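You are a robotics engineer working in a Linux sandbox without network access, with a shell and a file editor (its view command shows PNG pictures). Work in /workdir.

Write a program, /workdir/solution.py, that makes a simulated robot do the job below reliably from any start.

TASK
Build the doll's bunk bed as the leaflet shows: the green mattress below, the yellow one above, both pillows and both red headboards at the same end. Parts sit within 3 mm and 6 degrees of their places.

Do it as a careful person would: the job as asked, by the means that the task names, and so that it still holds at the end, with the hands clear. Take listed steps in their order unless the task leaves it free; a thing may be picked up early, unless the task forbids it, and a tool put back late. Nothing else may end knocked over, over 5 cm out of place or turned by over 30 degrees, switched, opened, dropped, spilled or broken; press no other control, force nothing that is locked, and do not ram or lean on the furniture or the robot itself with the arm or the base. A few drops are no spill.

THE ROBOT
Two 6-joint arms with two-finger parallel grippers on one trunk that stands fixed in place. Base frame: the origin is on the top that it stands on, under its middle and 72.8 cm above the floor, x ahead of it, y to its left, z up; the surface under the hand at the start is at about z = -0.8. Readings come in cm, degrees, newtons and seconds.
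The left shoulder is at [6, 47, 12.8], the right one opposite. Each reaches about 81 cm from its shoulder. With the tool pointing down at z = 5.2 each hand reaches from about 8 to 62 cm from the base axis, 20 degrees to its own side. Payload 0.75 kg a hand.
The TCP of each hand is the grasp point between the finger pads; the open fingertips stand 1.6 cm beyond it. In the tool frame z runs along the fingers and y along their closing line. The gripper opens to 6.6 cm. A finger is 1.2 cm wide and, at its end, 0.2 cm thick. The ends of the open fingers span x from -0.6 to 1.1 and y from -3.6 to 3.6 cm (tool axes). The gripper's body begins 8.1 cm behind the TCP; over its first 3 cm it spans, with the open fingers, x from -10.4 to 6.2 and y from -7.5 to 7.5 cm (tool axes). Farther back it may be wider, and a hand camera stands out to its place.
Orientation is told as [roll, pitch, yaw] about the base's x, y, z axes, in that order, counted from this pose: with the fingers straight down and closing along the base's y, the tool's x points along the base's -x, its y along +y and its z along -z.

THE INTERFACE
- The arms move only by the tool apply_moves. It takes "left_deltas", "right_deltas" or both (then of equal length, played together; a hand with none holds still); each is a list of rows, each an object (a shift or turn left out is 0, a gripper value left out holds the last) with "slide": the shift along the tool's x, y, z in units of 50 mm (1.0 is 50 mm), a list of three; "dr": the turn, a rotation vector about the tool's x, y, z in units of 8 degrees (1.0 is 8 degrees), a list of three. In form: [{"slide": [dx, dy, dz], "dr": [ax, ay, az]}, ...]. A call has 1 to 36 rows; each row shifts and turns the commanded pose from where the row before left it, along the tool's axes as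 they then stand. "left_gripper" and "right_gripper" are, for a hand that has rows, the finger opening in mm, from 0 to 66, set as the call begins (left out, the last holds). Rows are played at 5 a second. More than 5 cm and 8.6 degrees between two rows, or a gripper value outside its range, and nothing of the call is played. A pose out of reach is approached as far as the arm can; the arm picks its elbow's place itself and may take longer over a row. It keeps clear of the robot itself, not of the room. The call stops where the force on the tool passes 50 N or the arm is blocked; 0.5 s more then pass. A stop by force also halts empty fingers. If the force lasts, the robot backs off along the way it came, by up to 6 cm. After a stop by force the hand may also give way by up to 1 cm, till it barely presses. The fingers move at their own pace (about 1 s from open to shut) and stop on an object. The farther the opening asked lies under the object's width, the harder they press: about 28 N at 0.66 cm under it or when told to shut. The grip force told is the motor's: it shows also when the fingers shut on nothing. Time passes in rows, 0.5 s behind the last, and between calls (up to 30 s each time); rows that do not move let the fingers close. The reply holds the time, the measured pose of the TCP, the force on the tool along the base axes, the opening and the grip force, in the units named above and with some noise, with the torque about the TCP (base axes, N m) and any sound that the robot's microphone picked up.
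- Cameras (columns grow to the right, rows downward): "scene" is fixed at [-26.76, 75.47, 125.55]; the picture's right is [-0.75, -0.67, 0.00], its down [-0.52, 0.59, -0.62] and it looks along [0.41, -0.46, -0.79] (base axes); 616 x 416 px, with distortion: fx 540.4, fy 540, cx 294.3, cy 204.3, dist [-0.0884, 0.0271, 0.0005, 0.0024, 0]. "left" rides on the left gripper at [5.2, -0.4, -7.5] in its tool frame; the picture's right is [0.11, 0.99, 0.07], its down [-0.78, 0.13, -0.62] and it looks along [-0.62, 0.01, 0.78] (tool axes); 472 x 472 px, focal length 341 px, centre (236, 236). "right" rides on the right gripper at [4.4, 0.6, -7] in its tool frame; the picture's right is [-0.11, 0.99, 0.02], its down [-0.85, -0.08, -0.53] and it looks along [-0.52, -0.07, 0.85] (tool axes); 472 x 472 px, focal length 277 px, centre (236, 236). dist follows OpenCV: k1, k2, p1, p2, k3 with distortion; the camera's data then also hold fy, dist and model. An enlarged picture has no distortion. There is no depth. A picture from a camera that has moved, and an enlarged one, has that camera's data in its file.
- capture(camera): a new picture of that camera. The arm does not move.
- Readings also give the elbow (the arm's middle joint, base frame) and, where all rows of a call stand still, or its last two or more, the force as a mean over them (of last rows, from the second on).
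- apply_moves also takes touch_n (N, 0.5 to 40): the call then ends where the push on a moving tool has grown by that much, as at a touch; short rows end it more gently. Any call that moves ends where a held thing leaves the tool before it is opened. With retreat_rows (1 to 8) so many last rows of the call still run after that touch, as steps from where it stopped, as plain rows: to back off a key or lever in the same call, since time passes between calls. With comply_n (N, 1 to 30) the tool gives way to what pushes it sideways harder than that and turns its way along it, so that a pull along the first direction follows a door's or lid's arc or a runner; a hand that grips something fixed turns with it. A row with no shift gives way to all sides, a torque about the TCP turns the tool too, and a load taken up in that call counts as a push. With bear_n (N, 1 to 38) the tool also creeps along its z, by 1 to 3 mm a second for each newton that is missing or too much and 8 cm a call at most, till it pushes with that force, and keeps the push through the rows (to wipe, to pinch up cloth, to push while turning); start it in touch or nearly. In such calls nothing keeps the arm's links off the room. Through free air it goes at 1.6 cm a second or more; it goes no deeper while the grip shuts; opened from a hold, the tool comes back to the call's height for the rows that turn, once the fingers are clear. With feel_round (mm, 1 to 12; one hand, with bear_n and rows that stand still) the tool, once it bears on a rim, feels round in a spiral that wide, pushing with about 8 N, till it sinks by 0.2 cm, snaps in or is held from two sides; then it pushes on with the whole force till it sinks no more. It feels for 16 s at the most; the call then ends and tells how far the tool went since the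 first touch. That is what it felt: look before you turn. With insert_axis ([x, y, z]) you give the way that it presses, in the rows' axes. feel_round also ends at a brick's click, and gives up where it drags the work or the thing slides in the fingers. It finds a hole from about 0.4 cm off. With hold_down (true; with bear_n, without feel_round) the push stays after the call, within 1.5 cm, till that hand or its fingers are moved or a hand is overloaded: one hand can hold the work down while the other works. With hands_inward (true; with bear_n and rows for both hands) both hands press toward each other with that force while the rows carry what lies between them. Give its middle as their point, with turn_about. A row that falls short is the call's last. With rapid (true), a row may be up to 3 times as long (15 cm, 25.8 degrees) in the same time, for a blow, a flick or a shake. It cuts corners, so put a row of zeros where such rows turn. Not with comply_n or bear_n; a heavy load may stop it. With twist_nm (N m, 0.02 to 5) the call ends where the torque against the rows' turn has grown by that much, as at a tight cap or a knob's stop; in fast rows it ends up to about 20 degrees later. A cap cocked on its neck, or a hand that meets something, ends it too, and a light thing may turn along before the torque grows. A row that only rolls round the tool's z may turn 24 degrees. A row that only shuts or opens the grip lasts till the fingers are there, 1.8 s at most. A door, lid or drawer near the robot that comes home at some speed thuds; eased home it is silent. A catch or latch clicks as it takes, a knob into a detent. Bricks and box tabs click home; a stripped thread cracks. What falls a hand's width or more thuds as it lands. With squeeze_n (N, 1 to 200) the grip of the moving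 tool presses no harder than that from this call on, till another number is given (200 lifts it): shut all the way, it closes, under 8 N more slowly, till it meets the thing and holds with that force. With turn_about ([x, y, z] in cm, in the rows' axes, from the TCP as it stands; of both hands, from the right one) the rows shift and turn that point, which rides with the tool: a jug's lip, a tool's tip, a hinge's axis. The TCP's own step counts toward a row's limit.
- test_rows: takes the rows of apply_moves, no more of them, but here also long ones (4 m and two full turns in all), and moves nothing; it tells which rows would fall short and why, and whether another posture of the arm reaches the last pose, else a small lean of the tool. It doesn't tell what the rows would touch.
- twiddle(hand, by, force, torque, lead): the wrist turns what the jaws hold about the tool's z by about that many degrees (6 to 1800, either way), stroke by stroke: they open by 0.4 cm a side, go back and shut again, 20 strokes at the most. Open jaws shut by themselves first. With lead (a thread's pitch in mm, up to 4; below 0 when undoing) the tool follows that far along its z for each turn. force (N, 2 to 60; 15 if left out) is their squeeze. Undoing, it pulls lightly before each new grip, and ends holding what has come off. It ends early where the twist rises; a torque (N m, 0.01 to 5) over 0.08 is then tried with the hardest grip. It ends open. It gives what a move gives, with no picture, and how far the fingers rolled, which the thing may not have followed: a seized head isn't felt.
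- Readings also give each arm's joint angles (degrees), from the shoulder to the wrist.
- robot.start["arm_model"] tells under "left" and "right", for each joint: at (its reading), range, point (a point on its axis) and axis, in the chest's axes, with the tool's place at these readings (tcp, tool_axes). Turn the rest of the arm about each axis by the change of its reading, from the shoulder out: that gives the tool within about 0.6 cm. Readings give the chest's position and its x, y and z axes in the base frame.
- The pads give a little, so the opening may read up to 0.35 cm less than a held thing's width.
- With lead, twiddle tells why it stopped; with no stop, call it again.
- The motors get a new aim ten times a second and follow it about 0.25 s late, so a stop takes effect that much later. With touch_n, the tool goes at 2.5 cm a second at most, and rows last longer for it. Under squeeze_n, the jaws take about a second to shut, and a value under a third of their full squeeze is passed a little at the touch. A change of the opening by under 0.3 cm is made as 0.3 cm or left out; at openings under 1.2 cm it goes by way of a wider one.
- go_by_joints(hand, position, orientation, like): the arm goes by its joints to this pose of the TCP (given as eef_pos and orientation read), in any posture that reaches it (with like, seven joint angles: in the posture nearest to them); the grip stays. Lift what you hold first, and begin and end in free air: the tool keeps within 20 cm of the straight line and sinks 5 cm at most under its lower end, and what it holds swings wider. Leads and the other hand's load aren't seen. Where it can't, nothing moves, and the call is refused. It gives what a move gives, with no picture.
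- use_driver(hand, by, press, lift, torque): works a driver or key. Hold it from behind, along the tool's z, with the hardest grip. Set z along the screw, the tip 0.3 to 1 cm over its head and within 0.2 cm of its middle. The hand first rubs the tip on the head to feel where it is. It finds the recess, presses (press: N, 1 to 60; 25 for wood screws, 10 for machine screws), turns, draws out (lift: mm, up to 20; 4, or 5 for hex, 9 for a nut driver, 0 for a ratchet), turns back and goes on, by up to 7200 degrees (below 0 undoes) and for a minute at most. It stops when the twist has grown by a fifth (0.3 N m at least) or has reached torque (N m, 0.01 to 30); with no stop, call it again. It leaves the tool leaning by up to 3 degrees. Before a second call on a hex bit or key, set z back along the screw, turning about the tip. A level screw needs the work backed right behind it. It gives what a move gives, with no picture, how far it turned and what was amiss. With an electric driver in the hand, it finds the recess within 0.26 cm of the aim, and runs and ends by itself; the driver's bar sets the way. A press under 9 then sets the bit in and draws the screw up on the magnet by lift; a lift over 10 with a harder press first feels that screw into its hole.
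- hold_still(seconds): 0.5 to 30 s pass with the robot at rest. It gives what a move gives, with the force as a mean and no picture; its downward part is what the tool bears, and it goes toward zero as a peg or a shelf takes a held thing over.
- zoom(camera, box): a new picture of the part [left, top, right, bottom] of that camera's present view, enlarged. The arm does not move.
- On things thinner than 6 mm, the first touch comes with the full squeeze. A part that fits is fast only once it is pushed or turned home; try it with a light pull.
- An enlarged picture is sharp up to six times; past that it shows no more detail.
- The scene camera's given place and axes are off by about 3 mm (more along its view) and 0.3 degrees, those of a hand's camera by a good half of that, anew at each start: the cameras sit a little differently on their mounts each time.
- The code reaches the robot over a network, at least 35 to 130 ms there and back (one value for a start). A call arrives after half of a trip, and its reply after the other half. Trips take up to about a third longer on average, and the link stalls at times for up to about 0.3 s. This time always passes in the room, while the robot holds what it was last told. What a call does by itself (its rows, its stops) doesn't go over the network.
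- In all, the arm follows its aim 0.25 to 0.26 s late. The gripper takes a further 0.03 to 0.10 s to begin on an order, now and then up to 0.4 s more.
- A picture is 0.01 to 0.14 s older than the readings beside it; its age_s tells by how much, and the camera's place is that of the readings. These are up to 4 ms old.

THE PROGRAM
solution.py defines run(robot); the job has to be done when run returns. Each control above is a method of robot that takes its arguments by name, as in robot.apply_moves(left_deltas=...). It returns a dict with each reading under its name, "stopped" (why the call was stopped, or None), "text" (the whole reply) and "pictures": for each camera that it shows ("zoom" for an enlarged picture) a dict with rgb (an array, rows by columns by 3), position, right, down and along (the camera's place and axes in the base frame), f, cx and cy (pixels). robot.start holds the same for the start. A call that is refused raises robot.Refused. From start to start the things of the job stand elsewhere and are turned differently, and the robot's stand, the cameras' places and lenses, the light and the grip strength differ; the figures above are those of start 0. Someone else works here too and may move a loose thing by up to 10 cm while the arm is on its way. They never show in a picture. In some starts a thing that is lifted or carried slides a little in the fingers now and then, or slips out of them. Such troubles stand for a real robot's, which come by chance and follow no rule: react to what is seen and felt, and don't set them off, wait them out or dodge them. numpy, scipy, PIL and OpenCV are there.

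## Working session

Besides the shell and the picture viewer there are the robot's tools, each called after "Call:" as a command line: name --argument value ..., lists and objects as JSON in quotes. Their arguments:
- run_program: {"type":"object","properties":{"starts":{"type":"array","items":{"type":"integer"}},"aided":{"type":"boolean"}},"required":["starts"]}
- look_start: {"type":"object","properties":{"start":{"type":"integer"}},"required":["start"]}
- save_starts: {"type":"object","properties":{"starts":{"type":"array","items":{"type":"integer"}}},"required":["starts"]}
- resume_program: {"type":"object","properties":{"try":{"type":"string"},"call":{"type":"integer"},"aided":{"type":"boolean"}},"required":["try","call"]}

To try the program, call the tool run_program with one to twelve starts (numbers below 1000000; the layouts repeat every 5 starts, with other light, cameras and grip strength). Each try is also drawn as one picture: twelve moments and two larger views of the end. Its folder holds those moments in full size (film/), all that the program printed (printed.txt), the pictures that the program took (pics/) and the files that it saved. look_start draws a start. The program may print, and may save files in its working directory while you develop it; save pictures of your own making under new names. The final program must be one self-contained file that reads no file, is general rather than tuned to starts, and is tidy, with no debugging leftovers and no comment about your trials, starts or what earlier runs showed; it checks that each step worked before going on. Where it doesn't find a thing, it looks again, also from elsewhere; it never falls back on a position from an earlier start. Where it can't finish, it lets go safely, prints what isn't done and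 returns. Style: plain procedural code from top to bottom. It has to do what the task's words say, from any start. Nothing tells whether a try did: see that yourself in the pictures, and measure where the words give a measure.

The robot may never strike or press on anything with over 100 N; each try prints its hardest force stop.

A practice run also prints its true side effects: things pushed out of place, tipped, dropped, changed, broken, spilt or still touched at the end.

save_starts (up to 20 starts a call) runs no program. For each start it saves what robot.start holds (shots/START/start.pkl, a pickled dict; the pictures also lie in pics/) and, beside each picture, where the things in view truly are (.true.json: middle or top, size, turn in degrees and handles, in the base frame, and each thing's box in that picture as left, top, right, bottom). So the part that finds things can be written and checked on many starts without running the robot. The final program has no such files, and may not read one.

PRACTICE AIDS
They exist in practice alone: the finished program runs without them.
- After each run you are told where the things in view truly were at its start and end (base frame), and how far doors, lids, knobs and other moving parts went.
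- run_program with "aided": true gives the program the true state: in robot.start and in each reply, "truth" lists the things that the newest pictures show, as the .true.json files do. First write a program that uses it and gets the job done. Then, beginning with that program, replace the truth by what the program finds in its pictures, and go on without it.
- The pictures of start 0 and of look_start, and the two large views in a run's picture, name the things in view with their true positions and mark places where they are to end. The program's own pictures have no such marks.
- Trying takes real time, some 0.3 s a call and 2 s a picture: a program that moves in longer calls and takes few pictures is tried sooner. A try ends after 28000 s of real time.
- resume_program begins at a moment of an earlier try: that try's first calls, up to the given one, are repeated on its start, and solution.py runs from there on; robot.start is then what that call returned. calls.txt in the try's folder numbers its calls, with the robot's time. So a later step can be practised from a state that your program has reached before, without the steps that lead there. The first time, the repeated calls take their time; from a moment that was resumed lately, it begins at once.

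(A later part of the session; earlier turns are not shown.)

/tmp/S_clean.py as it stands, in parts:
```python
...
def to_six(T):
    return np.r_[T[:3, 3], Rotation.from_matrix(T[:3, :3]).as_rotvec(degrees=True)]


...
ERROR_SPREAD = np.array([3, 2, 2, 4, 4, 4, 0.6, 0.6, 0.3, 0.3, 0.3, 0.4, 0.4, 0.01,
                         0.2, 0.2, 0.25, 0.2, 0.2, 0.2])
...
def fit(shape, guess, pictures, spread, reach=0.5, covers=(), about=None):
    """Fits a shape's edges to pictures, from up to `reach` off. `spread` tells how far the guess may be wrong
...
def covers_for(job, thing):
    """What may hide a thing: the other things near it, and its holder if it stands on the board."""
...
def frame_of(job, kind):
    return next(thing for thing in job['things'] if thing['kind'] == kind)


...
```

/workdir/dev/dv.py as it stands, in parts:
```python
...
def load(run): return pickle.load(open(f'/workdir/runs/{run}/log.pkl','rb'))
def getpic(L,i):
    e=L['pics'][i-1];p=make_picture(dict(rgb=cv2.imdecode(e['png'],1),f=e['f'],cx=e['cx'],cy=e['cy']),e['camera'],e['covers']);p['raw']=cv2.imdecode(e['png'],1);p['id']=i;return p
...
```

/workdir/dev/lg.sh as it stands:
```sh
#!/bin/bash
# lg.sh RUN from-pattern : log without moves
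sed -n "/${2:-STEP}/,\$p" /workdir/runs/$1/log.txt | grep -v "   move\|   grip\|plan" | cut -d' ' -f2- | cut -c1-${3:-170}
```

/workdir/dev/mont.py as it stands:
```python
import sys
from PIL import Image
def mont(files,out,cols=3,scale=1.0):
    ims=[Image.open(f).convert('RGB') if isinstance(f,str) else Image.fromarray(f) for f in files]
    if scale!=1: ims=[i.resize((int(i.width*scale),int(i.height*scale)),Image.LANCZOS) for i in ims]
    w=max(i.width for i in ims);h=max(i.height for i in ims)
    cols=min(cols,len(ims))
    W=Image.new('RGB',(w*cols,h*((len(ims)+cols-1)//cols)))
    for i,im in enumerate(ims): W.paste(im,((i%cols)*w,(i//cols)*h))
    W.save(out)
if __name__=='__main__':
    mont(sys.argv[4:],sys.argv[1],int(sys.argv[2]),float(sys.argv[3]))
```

View /workdir/pics/m.png

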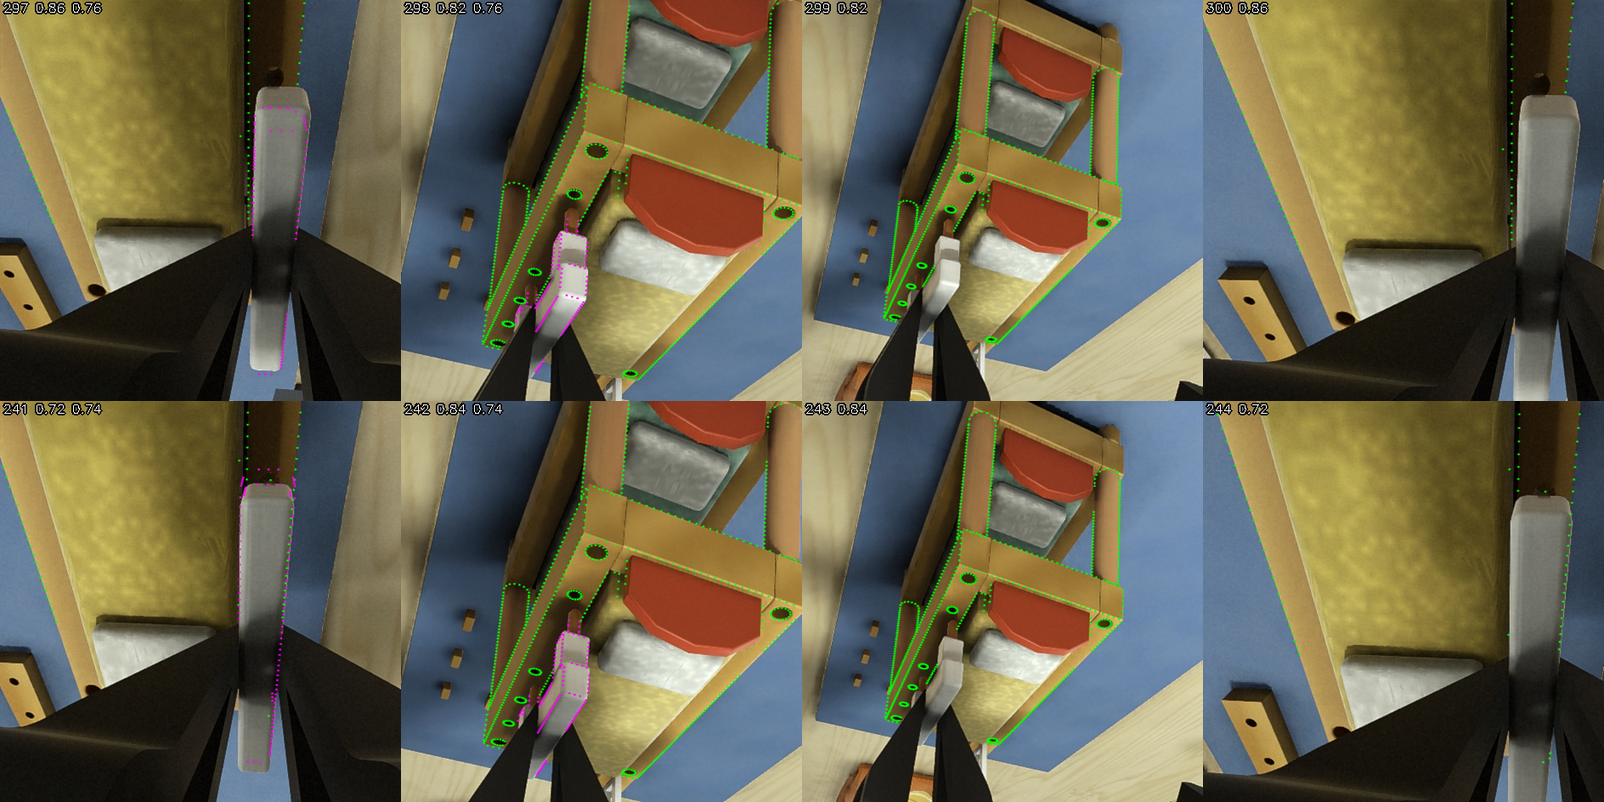

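```bash
cd /workdir && dev/lg.sh 024_start10 "call 238" 200 | sed -n 1,50p | grep -v "look\|PICK" | awk '{ if ($1=="meas") { i=index($0,"reg"); print $1,$4,$5,substr($0,i) } else print substr($0,1,70)}';  dev/lg.sh 024_start10 "call 679" 200 | head -30; python3 dev/dv.py 024_start10 4 0.85 237 240 339 340 335 336 337 338
```

```text
STEP ('upper frame', 'lower frame', (0, 0, 9.2)) call 238
meas #138:0.68,0.93 n1:0.85 reg [-0.09 0.02 0.09]
meas #142:0.69,0.90 n1:0.85 reg [-0.09 0.03 0.08]
  ease True draws 3 [-0.05 0.05 1.53] [0 0.05 0.37]
meas #146:0.69,0.81 n1:0.82 reg [-0.09 0 0.09]
SEAT upper frame True #150:0.79,0.79,0.78,0.79,0.79 [-0.03 -0.03 0.03 
STEP ('slat', 'upper frame', (5, 0, -1.2)) call 270
  bed True #155:0.72 [0.22 -0.14 0 -0.01 -0.02 0.06]
meas #156:0.62,0.68 n1:0.81 reg [-0.3 0.02 0.1]
meas #160:0.81,0.70 n1:0.83 reg [-0.33 0.03 0.12]
  ease True draws 4 [-0.05 0.02 1.85] [-0.06 0.03 0.93] [-0.03 0.08 -0
meas #164:0.92,0.72 n47:0.64 reg [-0.3 0.05 0.08]
  bed True #170:0.28 #171:0.23,0.15,0.24,0.08,0.18 [0.72 -0.08 0.01 0 
SEAT slat True #168:0.44,0.41,0.58,0.15,0.78 [-0.06 0.01 -0.1 0.45 0.7
STEP ('slat', 'upper frame', (0, 0, -1.2)) call 306
  bed True #174:0.74 [-0.54 0.06 0 0 -0.02 -0.08]
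meas #175:0.80,0.70 n1:0.90 reg [-0.37 0.07 0.1]
meas #179:0.73,0.75 n1:0.81 reg [-0.34 0.07 0.1]
  ease True draws 7 [-0.04 -0.01 1.64] [0.1 -0.03 0.82] [0.11 -0.06 0.
  bed True #185:0.70 [-0.02 -0.05 0 0 0 -0.15]
meas #183:0.71,0.70 n1:0.86 reg [-0.34 0.06 0.1]
  bed True #189:0.72 [0.02 0.05 0 -0.01 -0.02 0.12]
SEAT slat True #187:0.83,0.83,0.83,0.90,0.90 [-0.01 0.03 -0.02 -0.43 -
STEP ('slat', 'upper frame', (-5, 0, -1.2)) call 343
meas #193:0.78,0.77 n1:0.79 reg [-0.4 0.11 0.09]
meas #197:0.77,0.80 n1:0.83 reg [-0.38 0.09 0.12]
  ease False draws 3 [-0.02 0.05 1.88] [-0.05 0.06 1.35] [-0.05 0.06 1
meas #201:0.76,0.80 n1:0.82 reg [-0.38 0.08 0.11]
  ease False draws 2 [-0.01 0 1.85] [-0.03 0.05 1.42] [-0.03 0.06 1.4]
meas #205:0.75,0.80 n1:0.89 reg [-0.36 0.1 0.11]
  ease True draws 6 [-0.03 0.02 1.97] [0.01 -0.05 0.81] [-0.02 -0.04 0
meas #209:0.77,0.78 n47:0.69 reg [-0.36 0.11 0.11]
SEAT slat True #213:0.81,0.81,0.81,0.80,0.88 [0.03 0 -0.01 -0.23 -0.25
STEP ('yellow mattress', 'upper frame', (0, 0, -0.8)) call 400
!! stopped in row 2 (right hand): the held thing left the tool; the co
  bed True #218:0.83 [-0.07 0.02 0 0 -0.01 0.01]
meas #219:0.00,0.85 n1:0.85 reg [-0.35 0.1 0.1]
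meas #223:0.64,0.84 n47:0.90 reg [-0.31 0.07 0.05]
  ease True draws 2 [0 -0.06 1.1] [0.04 -0.09 0.4]
meas #227:0.74,0.82 n1:0.73 reg [-0.31 0.06 0.06]
STEP ('ladder', 'upper frame', (-4.5, 4.78, 0)) call 679
  look True #333:0.94 [-0.04 -0.01 -0.03 0.06 0.09 -0.27]
PICK ladder True 3.37
  meas True 3.37 #335:0.51,0.82 n1:0.77 d [-0.1 -0.1 0.2 0.1 -0.1 0.2] off [-0.12 -0.11 3.39 -0.18 0.01 -0.57] reg [0.17 0.06 0.03]
  meas True 3.37 #339:0.57,0.84 n1:0.75 d [0 0 0 0 0 0] off [0.03 -0.08 1.84 0.05 0.17 -0.18] reg [0.14 0.06 0.03]
  ease False draws 7 [0.04 0.03 1.36] [0.05 0 0.88] [0.05 0 0.88]
  meas True 3.37 #343:0.53,0.85 n1:0.72 d [0 0 0 0.8 0.4 0] off [0.03 -0.1 2.5 -0.14 0.35 -0.11] reg [0.16 0.05 0.04]
  ease False draws 1 [-0.03 0.02 0.87] [0.02 -0.01 0.86] [0.02 -0.01 0.86]
  meas True 3.37 #347:0.56,0.84 n1:0.80 d [0 0.1 -0.1 0 0 0] off [0.02 0.04 1.64 0.21 0.37 -0.18] reg [0.11 0.05 0.03]
  ease False draws 6 [-0.02 0.07 0.84] [0.04 0.08 0.84] [0.04 0.08 0.84]
  meas True 3.37 #351:0.56,0.84 n1:0.77 d [0 0 -0.1 0.6 0.1 0] off [-0.1 -0.11 2.54 -0.27 0.34 -0.24] reg [0.12 0.07 0.04]
  ease True draws 6 [-0.05 0.02 0.76] [-0.04 0.05 0.76]
  bed True #357:0.72 [0.2 -0.06 0 0.01 0 0.19]
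  meas True 3.37 #355:0.59,0.72 n1:0.81 d [0.1 0 -0.2 -0.4 -0.9 0.1] off [-0.16 0.18 1.03 -1.06 -1.38 -0.32] reg [0.09 0.06 0.07]
  bed True #361:0.81 [-0.18 0.03 0 0 0 -0.07]
  meas True 3.37 #359:0.59,0.81 n1:0.82 d [0 0 0 -0.1 -0.1 0.1] off [0.03 0 1.37 0.06 0.37 0.27] reg [0.09 0.05 0.06]
  ease True draws 12 [0.03 0.11 1.34] [0.03 0.13 0.61]
  bed True #365:0.70 [0.16 -0.18 0 0.01 0 0.55]
  meas True 3.37 #363:0.57,0.70 n47:0.74 d [0 -0.1 -0.9 0.6 -0.7 -0.3] off [-0.26 0.24 1.03 -0.9 -0.05 -0.2] reg [0.21 0.06 0]
  bed True #369:0.81 [-0.08 0.04 0 0 0 0.2]
  meas True 3.4 #367:0.53,0.81 n1:0.72 d [0 0 0 0.9 1 -0.3] off [0.23 -0.14 2.57 0.5 0.24 0.1] reg [0.25 0.05 0.03]
  ease False draws 1 [0 0.03 0.95] [0.01 0.04 0.93] [0.01 0.05 0.93]
  meas True 3.4 #371:0.52,0.81 n47:0.73 d [0 0 0 0.8 1 -0.1] off [0 -0.12 2.52 0.3 0.28 0.03] reg [0.23 0.08 0.04]
  ease True draws 11 [0 0.01 0.59] [-0.05 0.04 0.57]
  bed True #377:0.62 [0.2 -0.09 0 0 0 -0.67]
  meas True 3.4 #375:0.37,0.62 n47:0.77 d [0 0.1 -1 0 -0.6 0.6] off [-0.41 0.2 1.65 -0.98 -0.83 -0.21] reg [0.23 0.08 0.04]
  bed True #381:0.59 [0.31 -0.09 0.01 -0.01 0 0.11]
  meas True 3.4 #379:0.52,0.59 n1:0.86 d [0 0.2 0 -0.1 0.6 0] off [-0.07 0.07 1.68 0.35 0.01 -0.12] reg [-0.02 0.1 0.11]
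  ease False draws 2 [0.05 0 1.69] [0.05 -0.02 1.69] [0.05 -0.02 1.69]
  bed True #385:0.57 [0.14 -0.09 0.01 -0.01 0 -0.09]
```

View /workdir/pics/m.png

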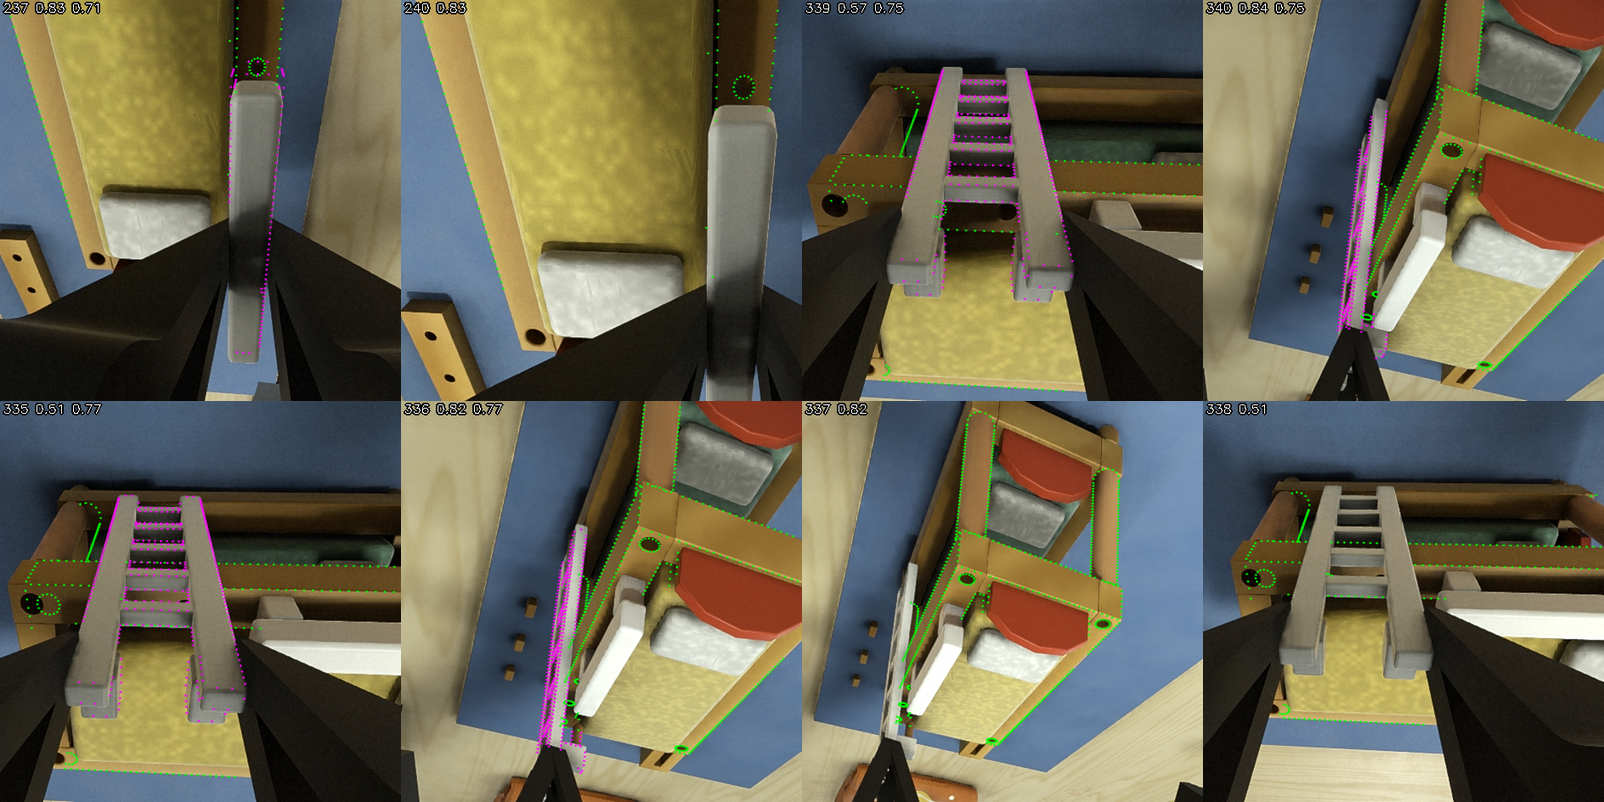

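```bash
cd /workdir && ls runs/024_start8/film | head -20; cat runs/024_start8/printed.txt | head; python3 - <<'E'
import json
for s in range(5):
    T=json.load(open(f'shots/{s}/pics/000_scene.true.json'))['things']
    print(s,[(t['name'],t['centre'],t['yaw']) for t in T if t['name'] not in('bed slat',)][:16])
E
```

```text
00_0s.png
01_31s.png
02_83s.png
03_114s.png
04_154s.png
05_217s.png
06_272s.png
07_380s.png
08_480s.png
09_592s.png
10_812s.png
11_880s.png
0 [('bed post', [39.1, 31.5, 4.9], 72.0), ('bed post', [39.4, 27.8, 4.9], 76.0), ('bed post', [39.8, 24.1, 4.9], 6.0), ('bed post', [40.1, 20.3, 4.9], -174.0), ('upper bunk frame', [30.9, 23.9, 2.3], -95.0), ('green mattress', [20.0, 24.1, 1.3], -85.0), ('yellow mattress', [28.8, -30.3, 1.3], 5.0), ('guard rail', [37.3, -15.3, 2.3], 95.0), ('bunk ladder', [39.3, -26.9, 7.0], -85.0), ('lower bunk frame', [25.8, 2.5, 2.9], -85.0), ('blue work board', [32.8, 3.1, 0.6], -85.0), ('leaflet', [55.8, 43.9, 12.5], -85.0)]
1 [('bed post', [42.7, 25.9, 5.2], -1.0), ('bed post', [42.4, 22.1, 5.2], 104.0), ('bed post', [42.1, 18.2, 5.2], -67.0), ('bed post', [41.8, 14.4, 5.2], -43.0), ('upper bunk frame', [33.8, 21.0, 2.5], 84.0), ('green mattress', [22.1, 21.8, 1.5], -95.0), ('yellow mattress', [21.5, -34.8, 1.5], -5.0), ('guard rail', [32.7, -21.2, 2.5], 85.0), ('bunk ladder', [32.7, -33.3, 7.4], -95.0), ('lower bunk frame', [24.1, -1.1, 3.1], -95.0), ('blue work board', [31.4, -1.7, 0.8], -95.0), ('leaflet', [61.0, 34.6, 12.6], -95.0)]
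2 [('bed post', [41.7, 30.2, 5.5], -162.0), ('bed post', [41.7, 26.3, 5.5], 8.0), ('bed post', [41.7, 22.4, 5.5], 38.0), ('bed post', [41.7, 18.5, 5.5], -100.0), ('upper bunk frame', [33.2, 25.0, 2.8], 82.0), ('green mattress', [21.1, 24.4, 1.7], -90.0), ('yellow mattress', [24.9, -33.0, 1.7], 0.0), ('guard rail', [35.3, -18.3, 2.8], 91.0), ('bunk ladder', [36.1, -30.6, 7.7], -90.0), ('lower bunk frame', [25.0, 1.3, 3.4], -90.0), ('blue work board', [32.3, 1.3, 1.0], -90.0), ('leaflet', [59.1, 39.8, 12.8], -90.0)]Traceback (most recent call last):
  File "<stdin>", line 4, in <module>
KeyError: 'yaw'
```

View /workdir/runs/024_start8/film.png

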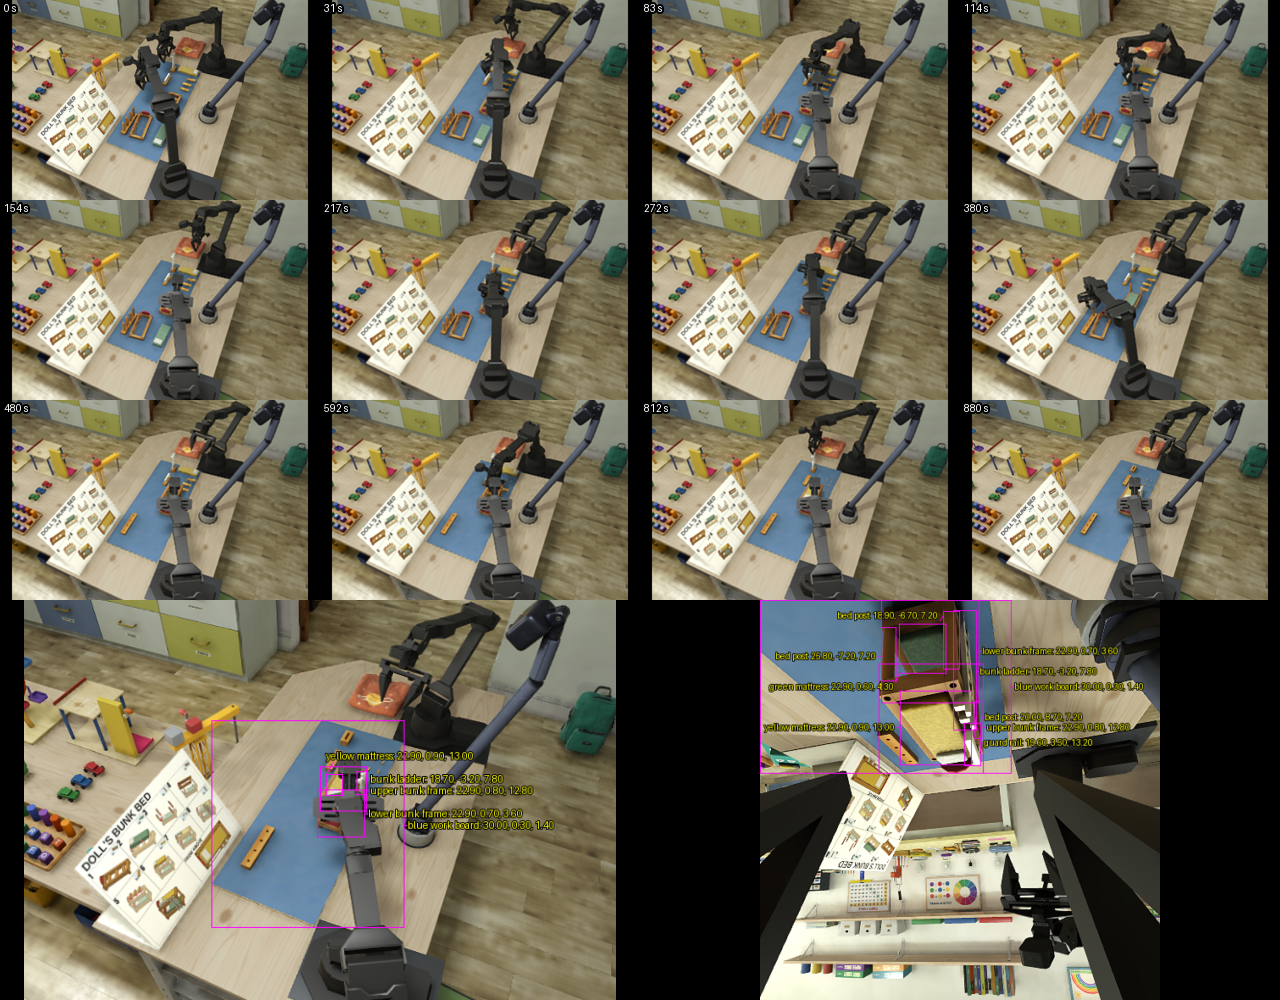

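```bash
cd /workdir/dev && cat > a.py <<'E'
from dv import *
for run in ['024_start10','024_start9','024_start8','024_start7','024_start6','023_start0','023_start4']:
    L=load(run);job=L['job'];print(run,job['size'].round(3))
    n=0
    for e in L['pics']:
        fs=[f for f in e['fits'] if tuple(f['spread'])==(0.3,0.3,0.01,0.02,0.02,1) and f['ids'][0]==e['id'] and len(f['ids'])==1]
        if not fs: continue
        f=fs[0];p=getpic(L,e['id'])
        T,s=fit(f['shape'],f['T'],[p],(.5,.5,.5,.02,.02,1),.3,f['covers'])
        T2,s2=fit(f['shape'],T,[p],(.5,.5,.5,1,1,1),.3,f['covers'])
        print('  ',e['id'],'L' if e['camera'][1,3]>0 else 'R','z%.1f'%f['T'][2,3],'%.2f %.2f %.2f'%(f['score'],s,s2),to_six(inv(f['T'])@T)[:3],to_six(inv(f['T'])@T2))
E
python3 a.py
```

```text
024_start10 0.938
   47 R z3.0 0.91 0.91 0.93 [ 0.05 -0.03 -0.06] [ 0.09 -0.05 -0.1  -0.25 -0.16  0.06]
   65 R z3.0 0.94 0.94 0.94 [ 0.02 -0.01 -0.03] [ 0.05 -0.02 -0.05 -0.21 -0.08  0.03]
   83 R z3.0 0.91 0.87 0.91 [-0.01  0.01  0.03] [-0.02  0.02  0.03  0.13 -0.   -0.04]
   101 R z3.0 0.87 0.89 0.90 [-0.02  0.01  0.03] [-0.03  0.02  0.04  0.06  0.1  -0.03]
   119 R z3.0 0.92 0.91 0.91 [-0.    0.01  0.01] [-0.01  0.01  0.01  0.09  0.08 -0.  ]
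   137 R z3.0 0.91 0.91 0.91 [ 0.01 -0.01 -0.02] [ 0.   -0.   -0.01  0.09  0.11 -0.01]
   155 L z11.6 0.72 0.73 0.83 [0.01 0.   0.01] [ 0.02  0.03  0.04 -0.31 -0.51  0.16]
   174 L z11.6 0.74 0.75 0.81 [-0.05 -0.02 -0.04] [-0.02  0.01  0.   -0.12 -0.46  0.06]
   192 L z11.6 0.80 0.81 0.84 [-0.02 -0.01 -0.02] [-0.02  0.   -0.   -0.08 -0.32  0.06]
   218 L z11.6 0.83 0.83 0.81 [0.02 0.01 0.02] [ 0.06  0.02  0.04  0.05 -0.23  0.06]
   236 L z11.6 0.89 0.88 0.88 [0.01 0.01 0.01] [ 0.02  0.01  0.01  0.03 -0.1   0.03]
   334 L z11.7 0.86 0.86 0.87 [-0.01 -0.   -0.01] [-0.01 -0.   -0.01 -0.04  0.02 -0.  ]
024_start9 0.956
   39 R z3.3 0.92 0.92 0.91 [-0.  0.  0.] [-0.    0.    0.   -0.06 -0.   -0.  ]
   97 R z3.3 0.89 0.89 0.89 [ 0.   -0.   -0.01] [ 0.   -0.   -0.01 -0.08  0.04 -0.01]
   115 R z3.3 0.83 0.83 0.83 [-0.03  0.01  0.04] [-0.04  0.02  0.05  0.21  0.09 -0.07]
   133 R z3.3 0.86 0.84 0.86 [ 0.02 -0.01 -0.03] [ 0.03 -0.01 -0.03  0.12 -0.04 -0.07]
   151 R z3.3 0.88 0.89 0.88 [ 0.02 -0.01 -0.03] [ 0.03 -0.01 -0.03  0.16  0.   -0.02]
   170 R z3.3 0.87 0.88 0.88 [ 0.05 -0.02 -0.07] [ 0.03 -0.01 -0.06  0.12  0.12  0.01]
   188 L z12.1 0.85 0.86 0.89 [0.05 0.02 0.04] [ 0.04  0.04  0.06 -0.12 -0.23  0.05]
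   218 L z12.1 0.89 0.89 0.89 [-0. -0. -0.] [ 0.01  0.01  0.01  0.03 -0.16  0.03]
   240 L z12.1 0.89 0.89 0.88 [0.01 0.   0.01] [ 0.02  0.01  0.01  0.08 -0.08  0.03]
   262 L z12.1 0.90 0.89 0.89 [0. 0. 0.] [ 0.02  0.01  0.01  0.07 -0.11  0.03]
   288 L z12.1 0.89 0.89 0.89 [0. 0. 0.] [ 0.    0.    0.   -0.02 -0.03  0.01]
   330 L z12.1 0.88 0.88 0.89 [-0. -0. -0.] [-0.01  0.   -0.   -0.13  0.08 -0.03]
   349 L z12.1 0.85 0.85 0.85 [0. 0. 0.] [ 0.    0.   -0.   -0.   -0.03  0.01]
024_start8 0.939
   44 R z3.8 0.93 0.93 0.93 [-0.02  0.    0.02] [-0.    0.01  0.01 -0.31 -0.02 -0.02]
   70 R z3.8 0.92 0.92 0.90 [ 0. -0. -0.] [ 0.01  0.   -0.01 -0.34 -0.   -0.03]
   88 R z3.8 0.79 0.83 0.84 [ 0.02 -0.01 -0.02] [-0.   -0.   -0.01 -0.22  0.    0.05]
   106 R z3.7 0.84 0.88 0.91 [ 0.02 -0.01 -0.03] [ 0.03 -0.01 -0.04 -0.16 -0.13  0.05]
   124 R z3.7 0.79 0.82 0.82 [ 0.03 -0.01 -0.04] [ 0.04 -0.01 -0.04 -0.04 -0.09  0.01]
   142 R z3.7 0.87 0.89 0.89 [ 0.03 -0.01 -0.04] [ 0.03 -0.01 -0.04  0.01 -0.07  0.01]
   160 L z12.4 0.67 0.70 0.73 [0.11 0.05 0.09] [ 0.06  0.05  0.07 -0.25 -0.1   0.1 ]
   178 L z12.4 0.75 0.77 0.77 [-0.04 -0.02 -0.03] [-0.03 -0.01 -0.02 -0.02 -0.05  0.01]
   200 L z12.4 0.78 0.78 0.78 [-0.01 -0.   -0.01] [-0.01 -0.   -0.01  0.02  0.01 -0.  ]
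   218 L z12.4 0.80 0.80 0.80 [-0.01 -0.01 -0.01] [-0.01 -0.01 -0.01  0.1   0.01 -0.01]
   276 L z12.4 0.86 0.86 0.88 [0.01 0.   0.01] [ 0.01  0.    0.01  0.09  0.05 -0.02]
   294 L z12.4 0.84 0.85 0.85 [-0.  0.  0.] [-0.01 -0.   -0.   -0.12  0.1  -0.03]
024_start7 0.98
   52 R z3.5 0.89 0.89 0.88 [ 0.01 -0.   -0.01] [ 0.04 -0.01 -0.04 -0.08 -0.1   0.05]
   70 R z3.5 0.90 0.90 0.90 [ 0.01 -0.   -0.01] [ 0.02 -0.01 -0.02 -0.07 -0.06  0.03]
   88 R z3.5 0.75 0.84 0.87 [-0.05  0.02  0.06] [-0.06  0.03  0.07  0.37  0.08 -0.08]
   106 R z3.5 0.88 0.88 0.90 [-0.02  0.01  0.02] [-0.02  0.01  0.03  0.18  0.09 -0.07]
   124 R z3.5 0.88 0.89 0.89 [-0.01  0.01  0.02] [-0.02  0.01  0.02  0.13  0.1  -0.03]
   142 R z3.5 0.89 0.88 0.88 [ 0.02 -0.01 -0.03] [-0.01  0.   -0.01  0.16  0.19 -0.03]
   160 L z12.5 0.75 0.80 0.84 [0.12 0.05 0.08] [ 0.1   0.05  0.09 -0.11 -0.16  0.04]
   190 L z12.6 0.83 0.83 0.84 [-0.02 -0.01 -0.01] [-0.02 -0.   -0.01 -0.05 -0.06  0.  ]
   208 L z12.6 0.84 0.84 0.84 [0. 0. 0.] [ 0.    0.    0.    0.   -0.02  0.01]
024_start6 0.965
   41 R z3.3 0.85 0.85 0.86 [-0.  0.  0.] [-0.    0.    0.   -0.12  0.05 -0.02]
   59 R z3.3 0.50 0.48 0.48 [ 0.02 -0.   -0.02] [ 0.02 -0.   -0.01  0.11  0.12 -0.02]
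   86 R z3.3 0.88 0.88 0.88 [-0.02  0.    0.01] [ 0.02  0.   -0.   -0.15  0.1  -0.03]
   104 R z3.3 0.86 0.87 0.87 [-0.01  0.01  0.03] [-0.02  0.01  0.03  0.07  0.03 -0.03]
   122 R z3.3 0.87 0.87 0.90 [-0.01  0.    0.01] [-0.02  0.01  0.03  0.04  0.11 -0.01]
   140 R z3.3 0.85 0.85 0.87 [-0.  0.  0.] [-0.01  0.01  0.02  0.18  0.23 -0.05]
   158 R z3.3 0.85 0.85 0.84 [ 0. -0. -0.] [-0.02  0.    0.01  0.09  0.31 -0.01]
   176 L z12.1 0.88 0.87 0.89 [0. 0. 0.] [ 0.04  0.02  0.03  0.14 -0.18  0.07]
   206 R z12.2 0.05 0.07 0.12 [-0.33  0.15  0.13] [-0.58  0.28  0.33  0.12  2.49  0.13]
   243 L z12.1 0.89 0.90 0.90 [-0.02 -0.01 -0.02] [ 0.   -0.   -0.    0.11 -0.08  0.02]
   261 L z12.1 0.88 0.88 0.88 [0. 0. 0.] [ 0.02  0.    0.01  0.12 -0.06  0.02]
   279 L z12.1 0.89 0.89 0.89 [0. 0. 0.] [ 0.01  0.01  0.01  0.05 -0.07  0.02]
   297 L z12.2 0.91 0.90 0.91 [0.01 0.   0.01] [0.01 0.   0.01 0.01 0.01 0.  ]
   315 L z12.2 0.89 0.89 0.89 [0. 0. 0.] [ 0.    0.    0.    0.01 -0.01  0.  ]
023_start0 0.937
   38 R z3.0 0.91 0.91 0.92 [ 0.01 -0.01 -0.01] [ 0.05 -0.02 -0.05 -0.12 -0.14  0.05]
   52 R z3.0 0.89 0.89 0.90 [ 0.   -0.   -0.01] [ 0.03 -0.01 -0.03 -0.14 -0.08  0.03]
   72 R z3.0 0.90 0.91 0.91 [-0.    0.01  0.02] [-0.01  0.01  0.02  0.11 -0.02 -0.02]
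   86 R z3.0 0.89 0.89 0.89 [-0.01  0.    0.01] [-0.02  0.01  0.02  0.03  0.07 -0.02]
   100 R z3.0 0.90 0.90 0.90 [ 0.   -0.   -0.01] [-0.   -0.   -0.01  0.1   0.12 -0.04]
   114 R z3.0 0.92 0.92 0.92 [ 0. -0. -0.] [-0.02  0.01  0.01  0.09  0.17 -0.02]
   128 L z11.6 0.71 0.72 0.80 [0.02 0.01 0.01] [-0.03  0.03  0.03 -0.49 -0.45  0.06]
   148 L z11.6 0.79 0.78 0.83 [-0.04 -0.01 -0.03] [-0.   -0.01 -0.01  0.17 -0.29  0.05]
   165 L z11.6 0.82 0.82 0.83 [0. 0. 0.] [ 0.02  0.01  0.01  0.04 -0.13  0.04]
   179 L z11.6 0.85 0.85 0.85 [0.01 0.   0.01] [ 0.03  0.01  0.02  0.06 -0.13  0.03]
   193 L z11.6 0.88 0.88 0.87 [0.01 0.   0.01] [ 0.02  0.    0.01  0.05 -0.08  0.02]
   237 L z11.6 0.86 0.86 0.86 [-0. -0. -0.] [-0.   -0.   -0.   -0.03 -0.02  0.01]
023_start4 0.958
   61 R z3.2 0.88 0.88 0.88 [ 0.02 -0.01 -0.02] [ 0.03 -0.01 -0.03 -0.14 -0.05  0.01]
   87 R z3.2 0.90 0.90 0.89 [ 0. -0. -0.] [ 0.02 -0.01 -0.02 -0.19 -0.04  0.01]
   101 R z3.2 0.76 0.82 0.86 [-0.04  0.01  0.04] [-0.04  0.02  0.06  0.31  0.08 -0.04]
   115 R z3.2 0.85 0.86 0.90 [-0.  0.  0.] [-0.01  0.01  0.02  0.18  0.13 -0.05]
   129 R z3.2 0.86 0.86 0.88 [ 0.01 -0.   -0.01] [-0.01  0.    0.    0.27  0.24 -0.07]
   143 R z3.2 0.87 0.85 0.87 [ 0.01 -0.   -0.02] [-0.02  0.01  0.    0.19  0.3  -0.02]
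   163 L z12.0 0.81 0.83 0.85 [0.06 0.03 0.04] [-0.    0.03  0.04 -0.39 -0.14 -0.01]
   180 L z12.0 0.90 0.89 0.90 [0.01 0.   0.01] [ 0.01  0.01  0.01  0.04 -0.05  0.01]
   209 L z12.1 0.90 0.89 0.89 [0.01 0.01 0.01] [ 0.01  0.    0.01  0.06 -0.   -0.  ]
   226 L z12.1 0.89 0.89 0.89 [0. 0. 0.] [ 0.01  0.    0.    0.04 -0.03  0.01]
   240 L z12.1 0.89 0.89 0.89 [0.   0.   0.01] [-0.01  0.    0.   -0.16  0.01  0.01]
   257 L z12.1 0.87 0.87 0.90 [0. 0. 0.] [-0.02  0.   -0.   -0.21  0.04 -0.  ]
```

```bash
cd /workdir && for r in 024_start10 024_start9 024_start8 024_start7 024_start6 023_start0 023_start4; do grep " cal " runs/$r/log.txt | tail -1 | cut -c1-200; done; cd dev; cat > a.py <<'E'
from dv import *
for run,i,st in [('024_start10',155,270),('024_start9',188,339),('024_start8',160,284),('024_start7',160,282),('024_start6',176,316)]:
    L=load(run);job=pickle.load(open(f'../runs/{run}/state{st}.pkl','rb'))[1]
    p=getpic(L,i);fr=frame_of(job,'lower frame');sh=job['shapes']['lower frame']
    T,s=fit(sh,fr['pose'],[p],(.3,.3,.01,.02,.02,1),.5,covers_for(job,fr))
    T2,s2=fit(sh,T,[p],(.5,.5,.5,1,1,1),.3,covers_for(job,fr))
    print(run,'%.2f %.2f'%(s,s2),to_six(inv(fr['pose'])@T),to_six(inv(fr['pose'])@T2))
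    import glob
    j0=pickle.load(open(sorted(glob.glob(f'../runs/{run}/state*.pkl'),key=lambda s:int(s.split('state')[1][:-4]))[0],'rb'))[1]
    print('   bed moved',to_six(inv(j0['bed'])@job['bed']))
    for k in(10,20):
        p=getpic(L,k);T,s=fit(sh,j0['bed'],[p],(.3,.3,.01,.02,.02,1),.5);T2,s2=fit(sh,T,[p],(.5,.5,.5,1,1,1),.3)
        print('   cal',k,'%.2f %.2f'%(s,s2),to_six(inv(j0['bed'])@T),to_six(inv(j0['bed'])@T2))
    print('   ',*[(a['errors']/ERROR_SPREAD).round(1) for a in job['arms'].values()],sep='\n    ')
E
python3 a.py
```

```text
[141/24] cal [0.9 1.3 0.4 1.6 0.5 0.7 0.8 0.6 1.5 9.4 0.6 0.3 0.6 0.5 0.5 0.5 0.3 1.4 0.6 0.7] 0.9382 [25.32 2.44 3.04 0 0 95.78]
[130/16] cal [1.1 1.2 1.1 1.4 0.7 1.2 1.6 0.8 0.9 0.6 0.7 0.8 1 1.8 0.8 2 1.7 1.8 1.9 1.5] 0.9562 [25.42 3.14 3.28 0 0 89.31]
[134/23] cal [1.6 1.1 1.2 1 0.5 0.5 1.3 0.5 3.4 1.3 1.2 1.4 0.6 0.8 0.5 0.9 0.9 0.6 0.6 0.7] 0.9393 [22.53 1.05 3.75 0 0 87.07]
[130/16] cal [0.8 0.6 0.6 0.8 0.4 1.9 0.9 0.6 1 1 1.3 0.8 0.8 0.6 0.6 1 0.9 1.4 1.2 1.2] 0.9797 [24.82 1.45 3.47 0 0 89.16]
[122/16] cal [0.7 0.7 0.7 0.9 0.6 0.6 0.9 0.3 0.9 0.7 0.6 0.9 0.6 0.6 1.4 0.5 0.9 0.6 0.4 0.6] 0.9648 [24.32 -1.06 3.26 0 0 85.7]
[112/23] cal [1 0.8 1.3 0.7 1.3 0.9 0.6 0.9 0.8 5.1 0.7 1.1 0.5 0.5 0.6 1.1 0.6 0.8 1.4 0.3] 0.9371 [25.03 2.38 3.01 0 0 95.83]
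[106/16] cal [1 0.5 0.4 0.5 0.5 0.5 0.5 0.5 1 0.6 1.3 0.5 0.6 1.5 0.8 1.9 1.2 0.9 0.9 1.3] 0.9576 [25.46 3.04 3.21 0 0 89.5]
024_start10 0.78 0.78 [ 0.31 -0.14 -0.   -0.   -0.    0.17] [ 0.27 -0.14 -0.08 -1.02 -0.16  0.23]
   bed moved [ 0.13 -0.   -0.09  0.11  0.02  0.21]
   cal 10 0.21 0.34 [-0.25 -0.06 -0.   -0.   -0.01 -0.7 ] [-0.46 -0.19 -0.18 -0.46 -0.15 -1.81]
   cal 20 0.92 0.92 [ 0.04  0.13 -0.    0.   -0.    0.01] [ 0.11  0.09 -0.07 -0.07 -0.17  0.08]
   
    [ 0.7 -0.1  0.1 -1.1  0.7  0.2  0.6  0.3  0.1  0.3  0.1  0.9 -0.5  0.   0.2  1.1 -0.5 -0.9 -0.8 -0.5]
    [ 0.3 -0.2  0.  -0.4 -0.   0.4 -0.1 -0.  -0.1 -0.3 -0.1 -0.5  0.4  0.   1.  -0.3  1.5 -0.3 -0.3 -0.2]
024_start9 0.90 0.91 [ 0.08 -0.   -0.   -0.   -0.   -0.1 ] [ 0.02 -0.03 -0.08 -0.82  0.24 -0.2 ]
   bed moved [ 0.07  0.02 -0.03  0.11  0.03  0.19]
   cal 10 0.36 0.34 [ 0.41 -0.09  0.   -0.    0.    0.67] [ 0.7  -0.01  0.29 -0.43 -0.54  1.05]
   cal 20 0.94 0.94 [-0.13 -0.09  0.   -0.   -0.    0.09] [-0.13 -0.08  0.01 -0.16 -0.    0.08]
   
    [-0.3 -0.1 -0.2  0.7  0.   0.7 -0.1 -1.   0.  -0.6 -0.2  0.2  0.5 -0.   0.   0.1 -0.9 -0.   0.   0.1]
    [ 0.8 -0.2 -0.3 -1.2 -0.5  0.1 -0.1 -0.7 -0.   0.6  0.2 -2.3 -0.3  0.   1.3  0.8 -0.1 -1.  -0.1 -0.1]
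024_start8 0.85 0.85 [-0.02 -0.05 -0.   -0.    0.    0.13] [-0.04 -0.06 -0.03 -0.22  0.21  0.07]
   bed moved [ 0.07  0.06 -0.04 -0.23  0.01 -0.65]
   cal 10 0.85 0.88 [ 0.07 -0.14  0.02 -0.01  0.01 -0.02] [ 0.2  -0.09  0.15 -0.35  0.01  0.05]
   cal 20 0.90 0.93 [ 0.08  0.01  0.01 -0.01 -0.01 -0.13] [ 0.04  0.03  0.07 -0.36 -0.18 -0.11]
   
    [-0.  -0.3  0.   0.5  0.5  0.5  0.2  0.2 -0.  -0.2 -0.2  1.1  0.2 -0.  -0.7  0.7  1.9  0.4  0.4  0.4]
    [-0.3 -0.1  0.2  0.9  0.   0.9  0.1  0.2  0.   0.2  0.1 -0.5 -1.6 -0.   0.9  0.3  0.7  0.9 -0.1 -0.1]
024_start7 0.83 0.85 [ 0.08  0.06  0.   -0.   -0.   -0.15] [ 0.1   0.06 -0.01 -0.7   0.35 -0.2 ]
   bed moved [ 0.02  0.01  0.01  0.21 -0.01  0.74]
   cal 10 0.08 0.09 [ 0.12 -0.01  0.   -0.    0.   -0.6 ] [ 0.52  0.18  0.42  0.67 -0.1  -0.41]
   cal 20 0.89 0.90 [-0.02 -0.32 -0.01 -0.    0.01  0.07] [ 0.04 -0.34 -0.08 -0.36  0.03  0.05]
   
    [-0.7  0.1 -0.3  1.2 -0.1 -1.1  0.4  0.8 -0.1 -0.1  0.3  1.9 -0.4 -0.   0.9 -0.4  0.1 -0.1 -0.3 -0.5]
    [-0.3  0.3 -0.   0.6  0.4  0.5  0.  -0.8  0.1  0.1 -0.3  0.4 -1.3 -0.   0.9  0.7  0.6 -1.4 -0.2 -0.2]
024_start6 0.90 0.90 [ 0.09 -0.01 -0.   -0.    0.    0.2 ] [-0.   -0.06 -0.13 -0.46  0.36  0.  ]
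   bed moved [-0.14 -0.06 -0.01  0.03  0.03 -0.07]
   cal 10 0.13 0.21 [ 0.1   0.   -0.    0.   -0.   -1.05] [-0.08 -0.05 -0.15 -0.31 -1.27 -0.59]
   cal 20 0.93 0.93 [ 0.02 -0.11  0.   -0.    0.   -0.13] [ 0.02 -0.1   0.   -0.24  0.03 -0.15]
   
    [ 0.3  0.1  0.1 -0.8 -0.2 -1.  -0.   0.1 -0.   1.2  0.1 -0.1 -1.4  0.  -0.4 -0.3  0.4  0.2 -0.3 -0.3]
    [-0.4  0.1 -0.   1.  -0.1 -1.7 -0.1 -1.2  0.  -1.2 -0.1  0.8 -0.1 -0.  -0.1  0.1  0.5 -0.6  0.3  0.2]
```

```bash
cd /workdir && dev/lg.sh 024_start9 "call 339" 200 | head -12;  dev/lg.sh 024_start9 "call 666" 200 | head -20; dev/lg.sh 024_start6 "call 610" 200 | head -12
```

```text
STEP ('slat', 'upper frame', (5, 0, -1.2)) call 339
  look True #187:0.91 [0.01 0.2 -0.01 -0.28 1.17 -0.02]
PICK slat True 1.6
  meas False 1.6 #189:0.73,0.85 n47:0.39 d [0 0 0 0 0 0] off [-0.1 -0.24 4.19 0.5 -0.1 -0.23] reg [0.03 0.05 -0.06]
  meas False 1.6 #193:0.90,0.85 n47:0.40 d [0 0 0 0 0 0] off [0 0.09 2.28 -0.11 0.19 0.32] reg [0 0.06 -0.09]
  ease False draws 6 [-0.02 -0.04 1.81] [-0.19 0.01 0.71] [-0.28 0.13 0.4] [-0.28 0.13 0.4]
  meas False 1.6 #197:0.90,0.85 n47:0.41 d [0 0 0 0 0 0] off [0.06 0.06 2.18 0.19 0.01 0.11] reg [0.02 0.05 -0.1]
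  ease False draws 1 [-0.02 -0.02 1.81] [0.01 -0.01 1.1] [-0.03 -0.01 0.37] [-0.06 0.02 0.37]
  meas False 1.6 #201:0.89,0.85 n47:0.43 d [0 0 0 0 0 0] off [-0.07 0.09 2.2 0.2 -0.01 -0.29] reg [-0.01 0.04 -0.12]
  ease False draws 3 [0.03 0.03 1.85] [-0.01 0.15 1.41] [-0.07 0.2 1.41]
  meas False 1.6 #205:0.88,0.85 n47:0.43 d [0 0 0 0 0 0] off [0 0.04 2.36 0 0.23 0.02] reg [-0.01 0.07 -0.13]
  ease True draws 4 [-0.06 0 1.95] [-0.09 0.03 1.32] [-0.05 0.05 0.76] [-0.02 0.05 0.31] [-0.04 0.06 0.04]
STEP ('ladder', 'upper frame', (-4.5, 4.78, 0)) call 666
  look True #329:0.93 [0.13 -0.23 0.04 -0.16 0 0.22]
PICK ladder True 3.45
  bed True #333:0.16 #334:0.21,0.17,0.16,0.21,0.17 [-0.04 -1.12 0 0 0 0.07]
  meas False 3.45 #331:0.53,0.16 n47:0.22 d [0 0 0 0 0 0] off [-0.02 1.16 5.38 -0.37 -1.79 -0.23] reg [-0.09 0 -0.04]
  bed True #338:0.81 [0.06 -0.01 0 0 0 0.07]
  meas False 3.45 #336:0.77,0.81 n47:0.26 d [0 0 0 0 0 0] off [0.15 -0.07 0.12 0.22 1.44 0.06] reg [-0.09 -0.01 -0.11]
  ease True draws 5 [0 0.02 1.29] [-0.06 0.04 0.79]
  meas False 3.45 #340:0.78,0.83 n47:0.24 d [0 0 0 0 0 0] off [0.13 -0.05 0.17 0.03 -0.1 -0.43] reg [-0.11 -0.02 -0.12]
SEAT ladder False #344:0.85,0.85,0.85,0.87,0.87 [0.2 0.45 1.06 -2.8 0.16 -0.97]
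STEP ('ladder', 'upper frame', (-4.5, 4.78, 0)) call 702
  look True #348:0.92 [-0.07 0.03 -0.04 -0.26 0.11 0.05]
PICK ladder True 3.45
  meas True 3.45 #350:0.86,0.85 n1:0.90 d [0 0 0 -0.3 0.1 -0.1] off [0.03 0.05 3.66 0.1 -0.34 -0.12] reg [-0.07 0.03 -0.01]
  meas True 3.45 #354:0.85,0.84 n1:0.87 d [0 0 0 0.1 0.1 0] off [0.09 0.1 1.8 -0.06 -0.08 -0.04] reg [-0.08 0.04 0.01]
  ease True draws 6 [-0.03 -0.03 1.42] [-0.02 0 0.35]
  meas True 3.45 #358:0.86,0.86 n1:0.88 d [0 0 -0.1 0 -0.1 0] off [0.07 -0.02 0.01 -0.1 0 -0.24] reg [-0.09 0 -0.09]
SEAT ladder True #362:0.82,0.83,0.82,0.89,0.89 [-0.05 -0.03 -0.03 -0.53 0.11 0.08]
STEP ('ladder', 'upper frame', (-4.5, 4.78, 0)) call 610
  look True #314:0.81 [-0.07 -0.08 -0.1 0.17 -0.17 -0.42]
PICK ladder True 3.48
  bed True #318:0.76 [0.09 -0.02 0.01 0 0 0.05]
  meas False 3.48 #316:0.51,0.76 n47:0.29 d [0 0 0 0 0 0] off [0.1 -0.17 4.61 -0.27 -1.27 -0.38] reg [0.11 0.16 0.12]
  bed True #322:0.03 #323:0.27,0.16,0.17,0.21,0.21 [0.71 -4.7 0.01 0.01 0.02 8.2]
  meas False 3.46 #320:0.00,0.03 n47:0.12 d [0 0 0 0 0 0] off [0.59 5.64 1.1 0.37 0.74 -7.91] reg [0.13 0.14 0.12]
  ease True draws 3 [0.03 0.02 1.32] [0.07 0.03 0.71]
  bed False #327:0.07 #328:0.15,0.17,0.15,0.18,0.20 [0 0 0 0 0 0]
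  meas False 3.48 #325:0.05,0.07 n47:0.36 d [0 0 0 0 0 0] off [0.11 0.02 -0.27 0.18 0.23 0.28] reg [0.13 0.14 0.12]
  bed True #332:0.29 #333:0.19,0.23,0.25,0.23,0.27 [0 -0.49 0 0 0 -0.03]
FORGET ladder [25.15 -7.94 11.91]
```

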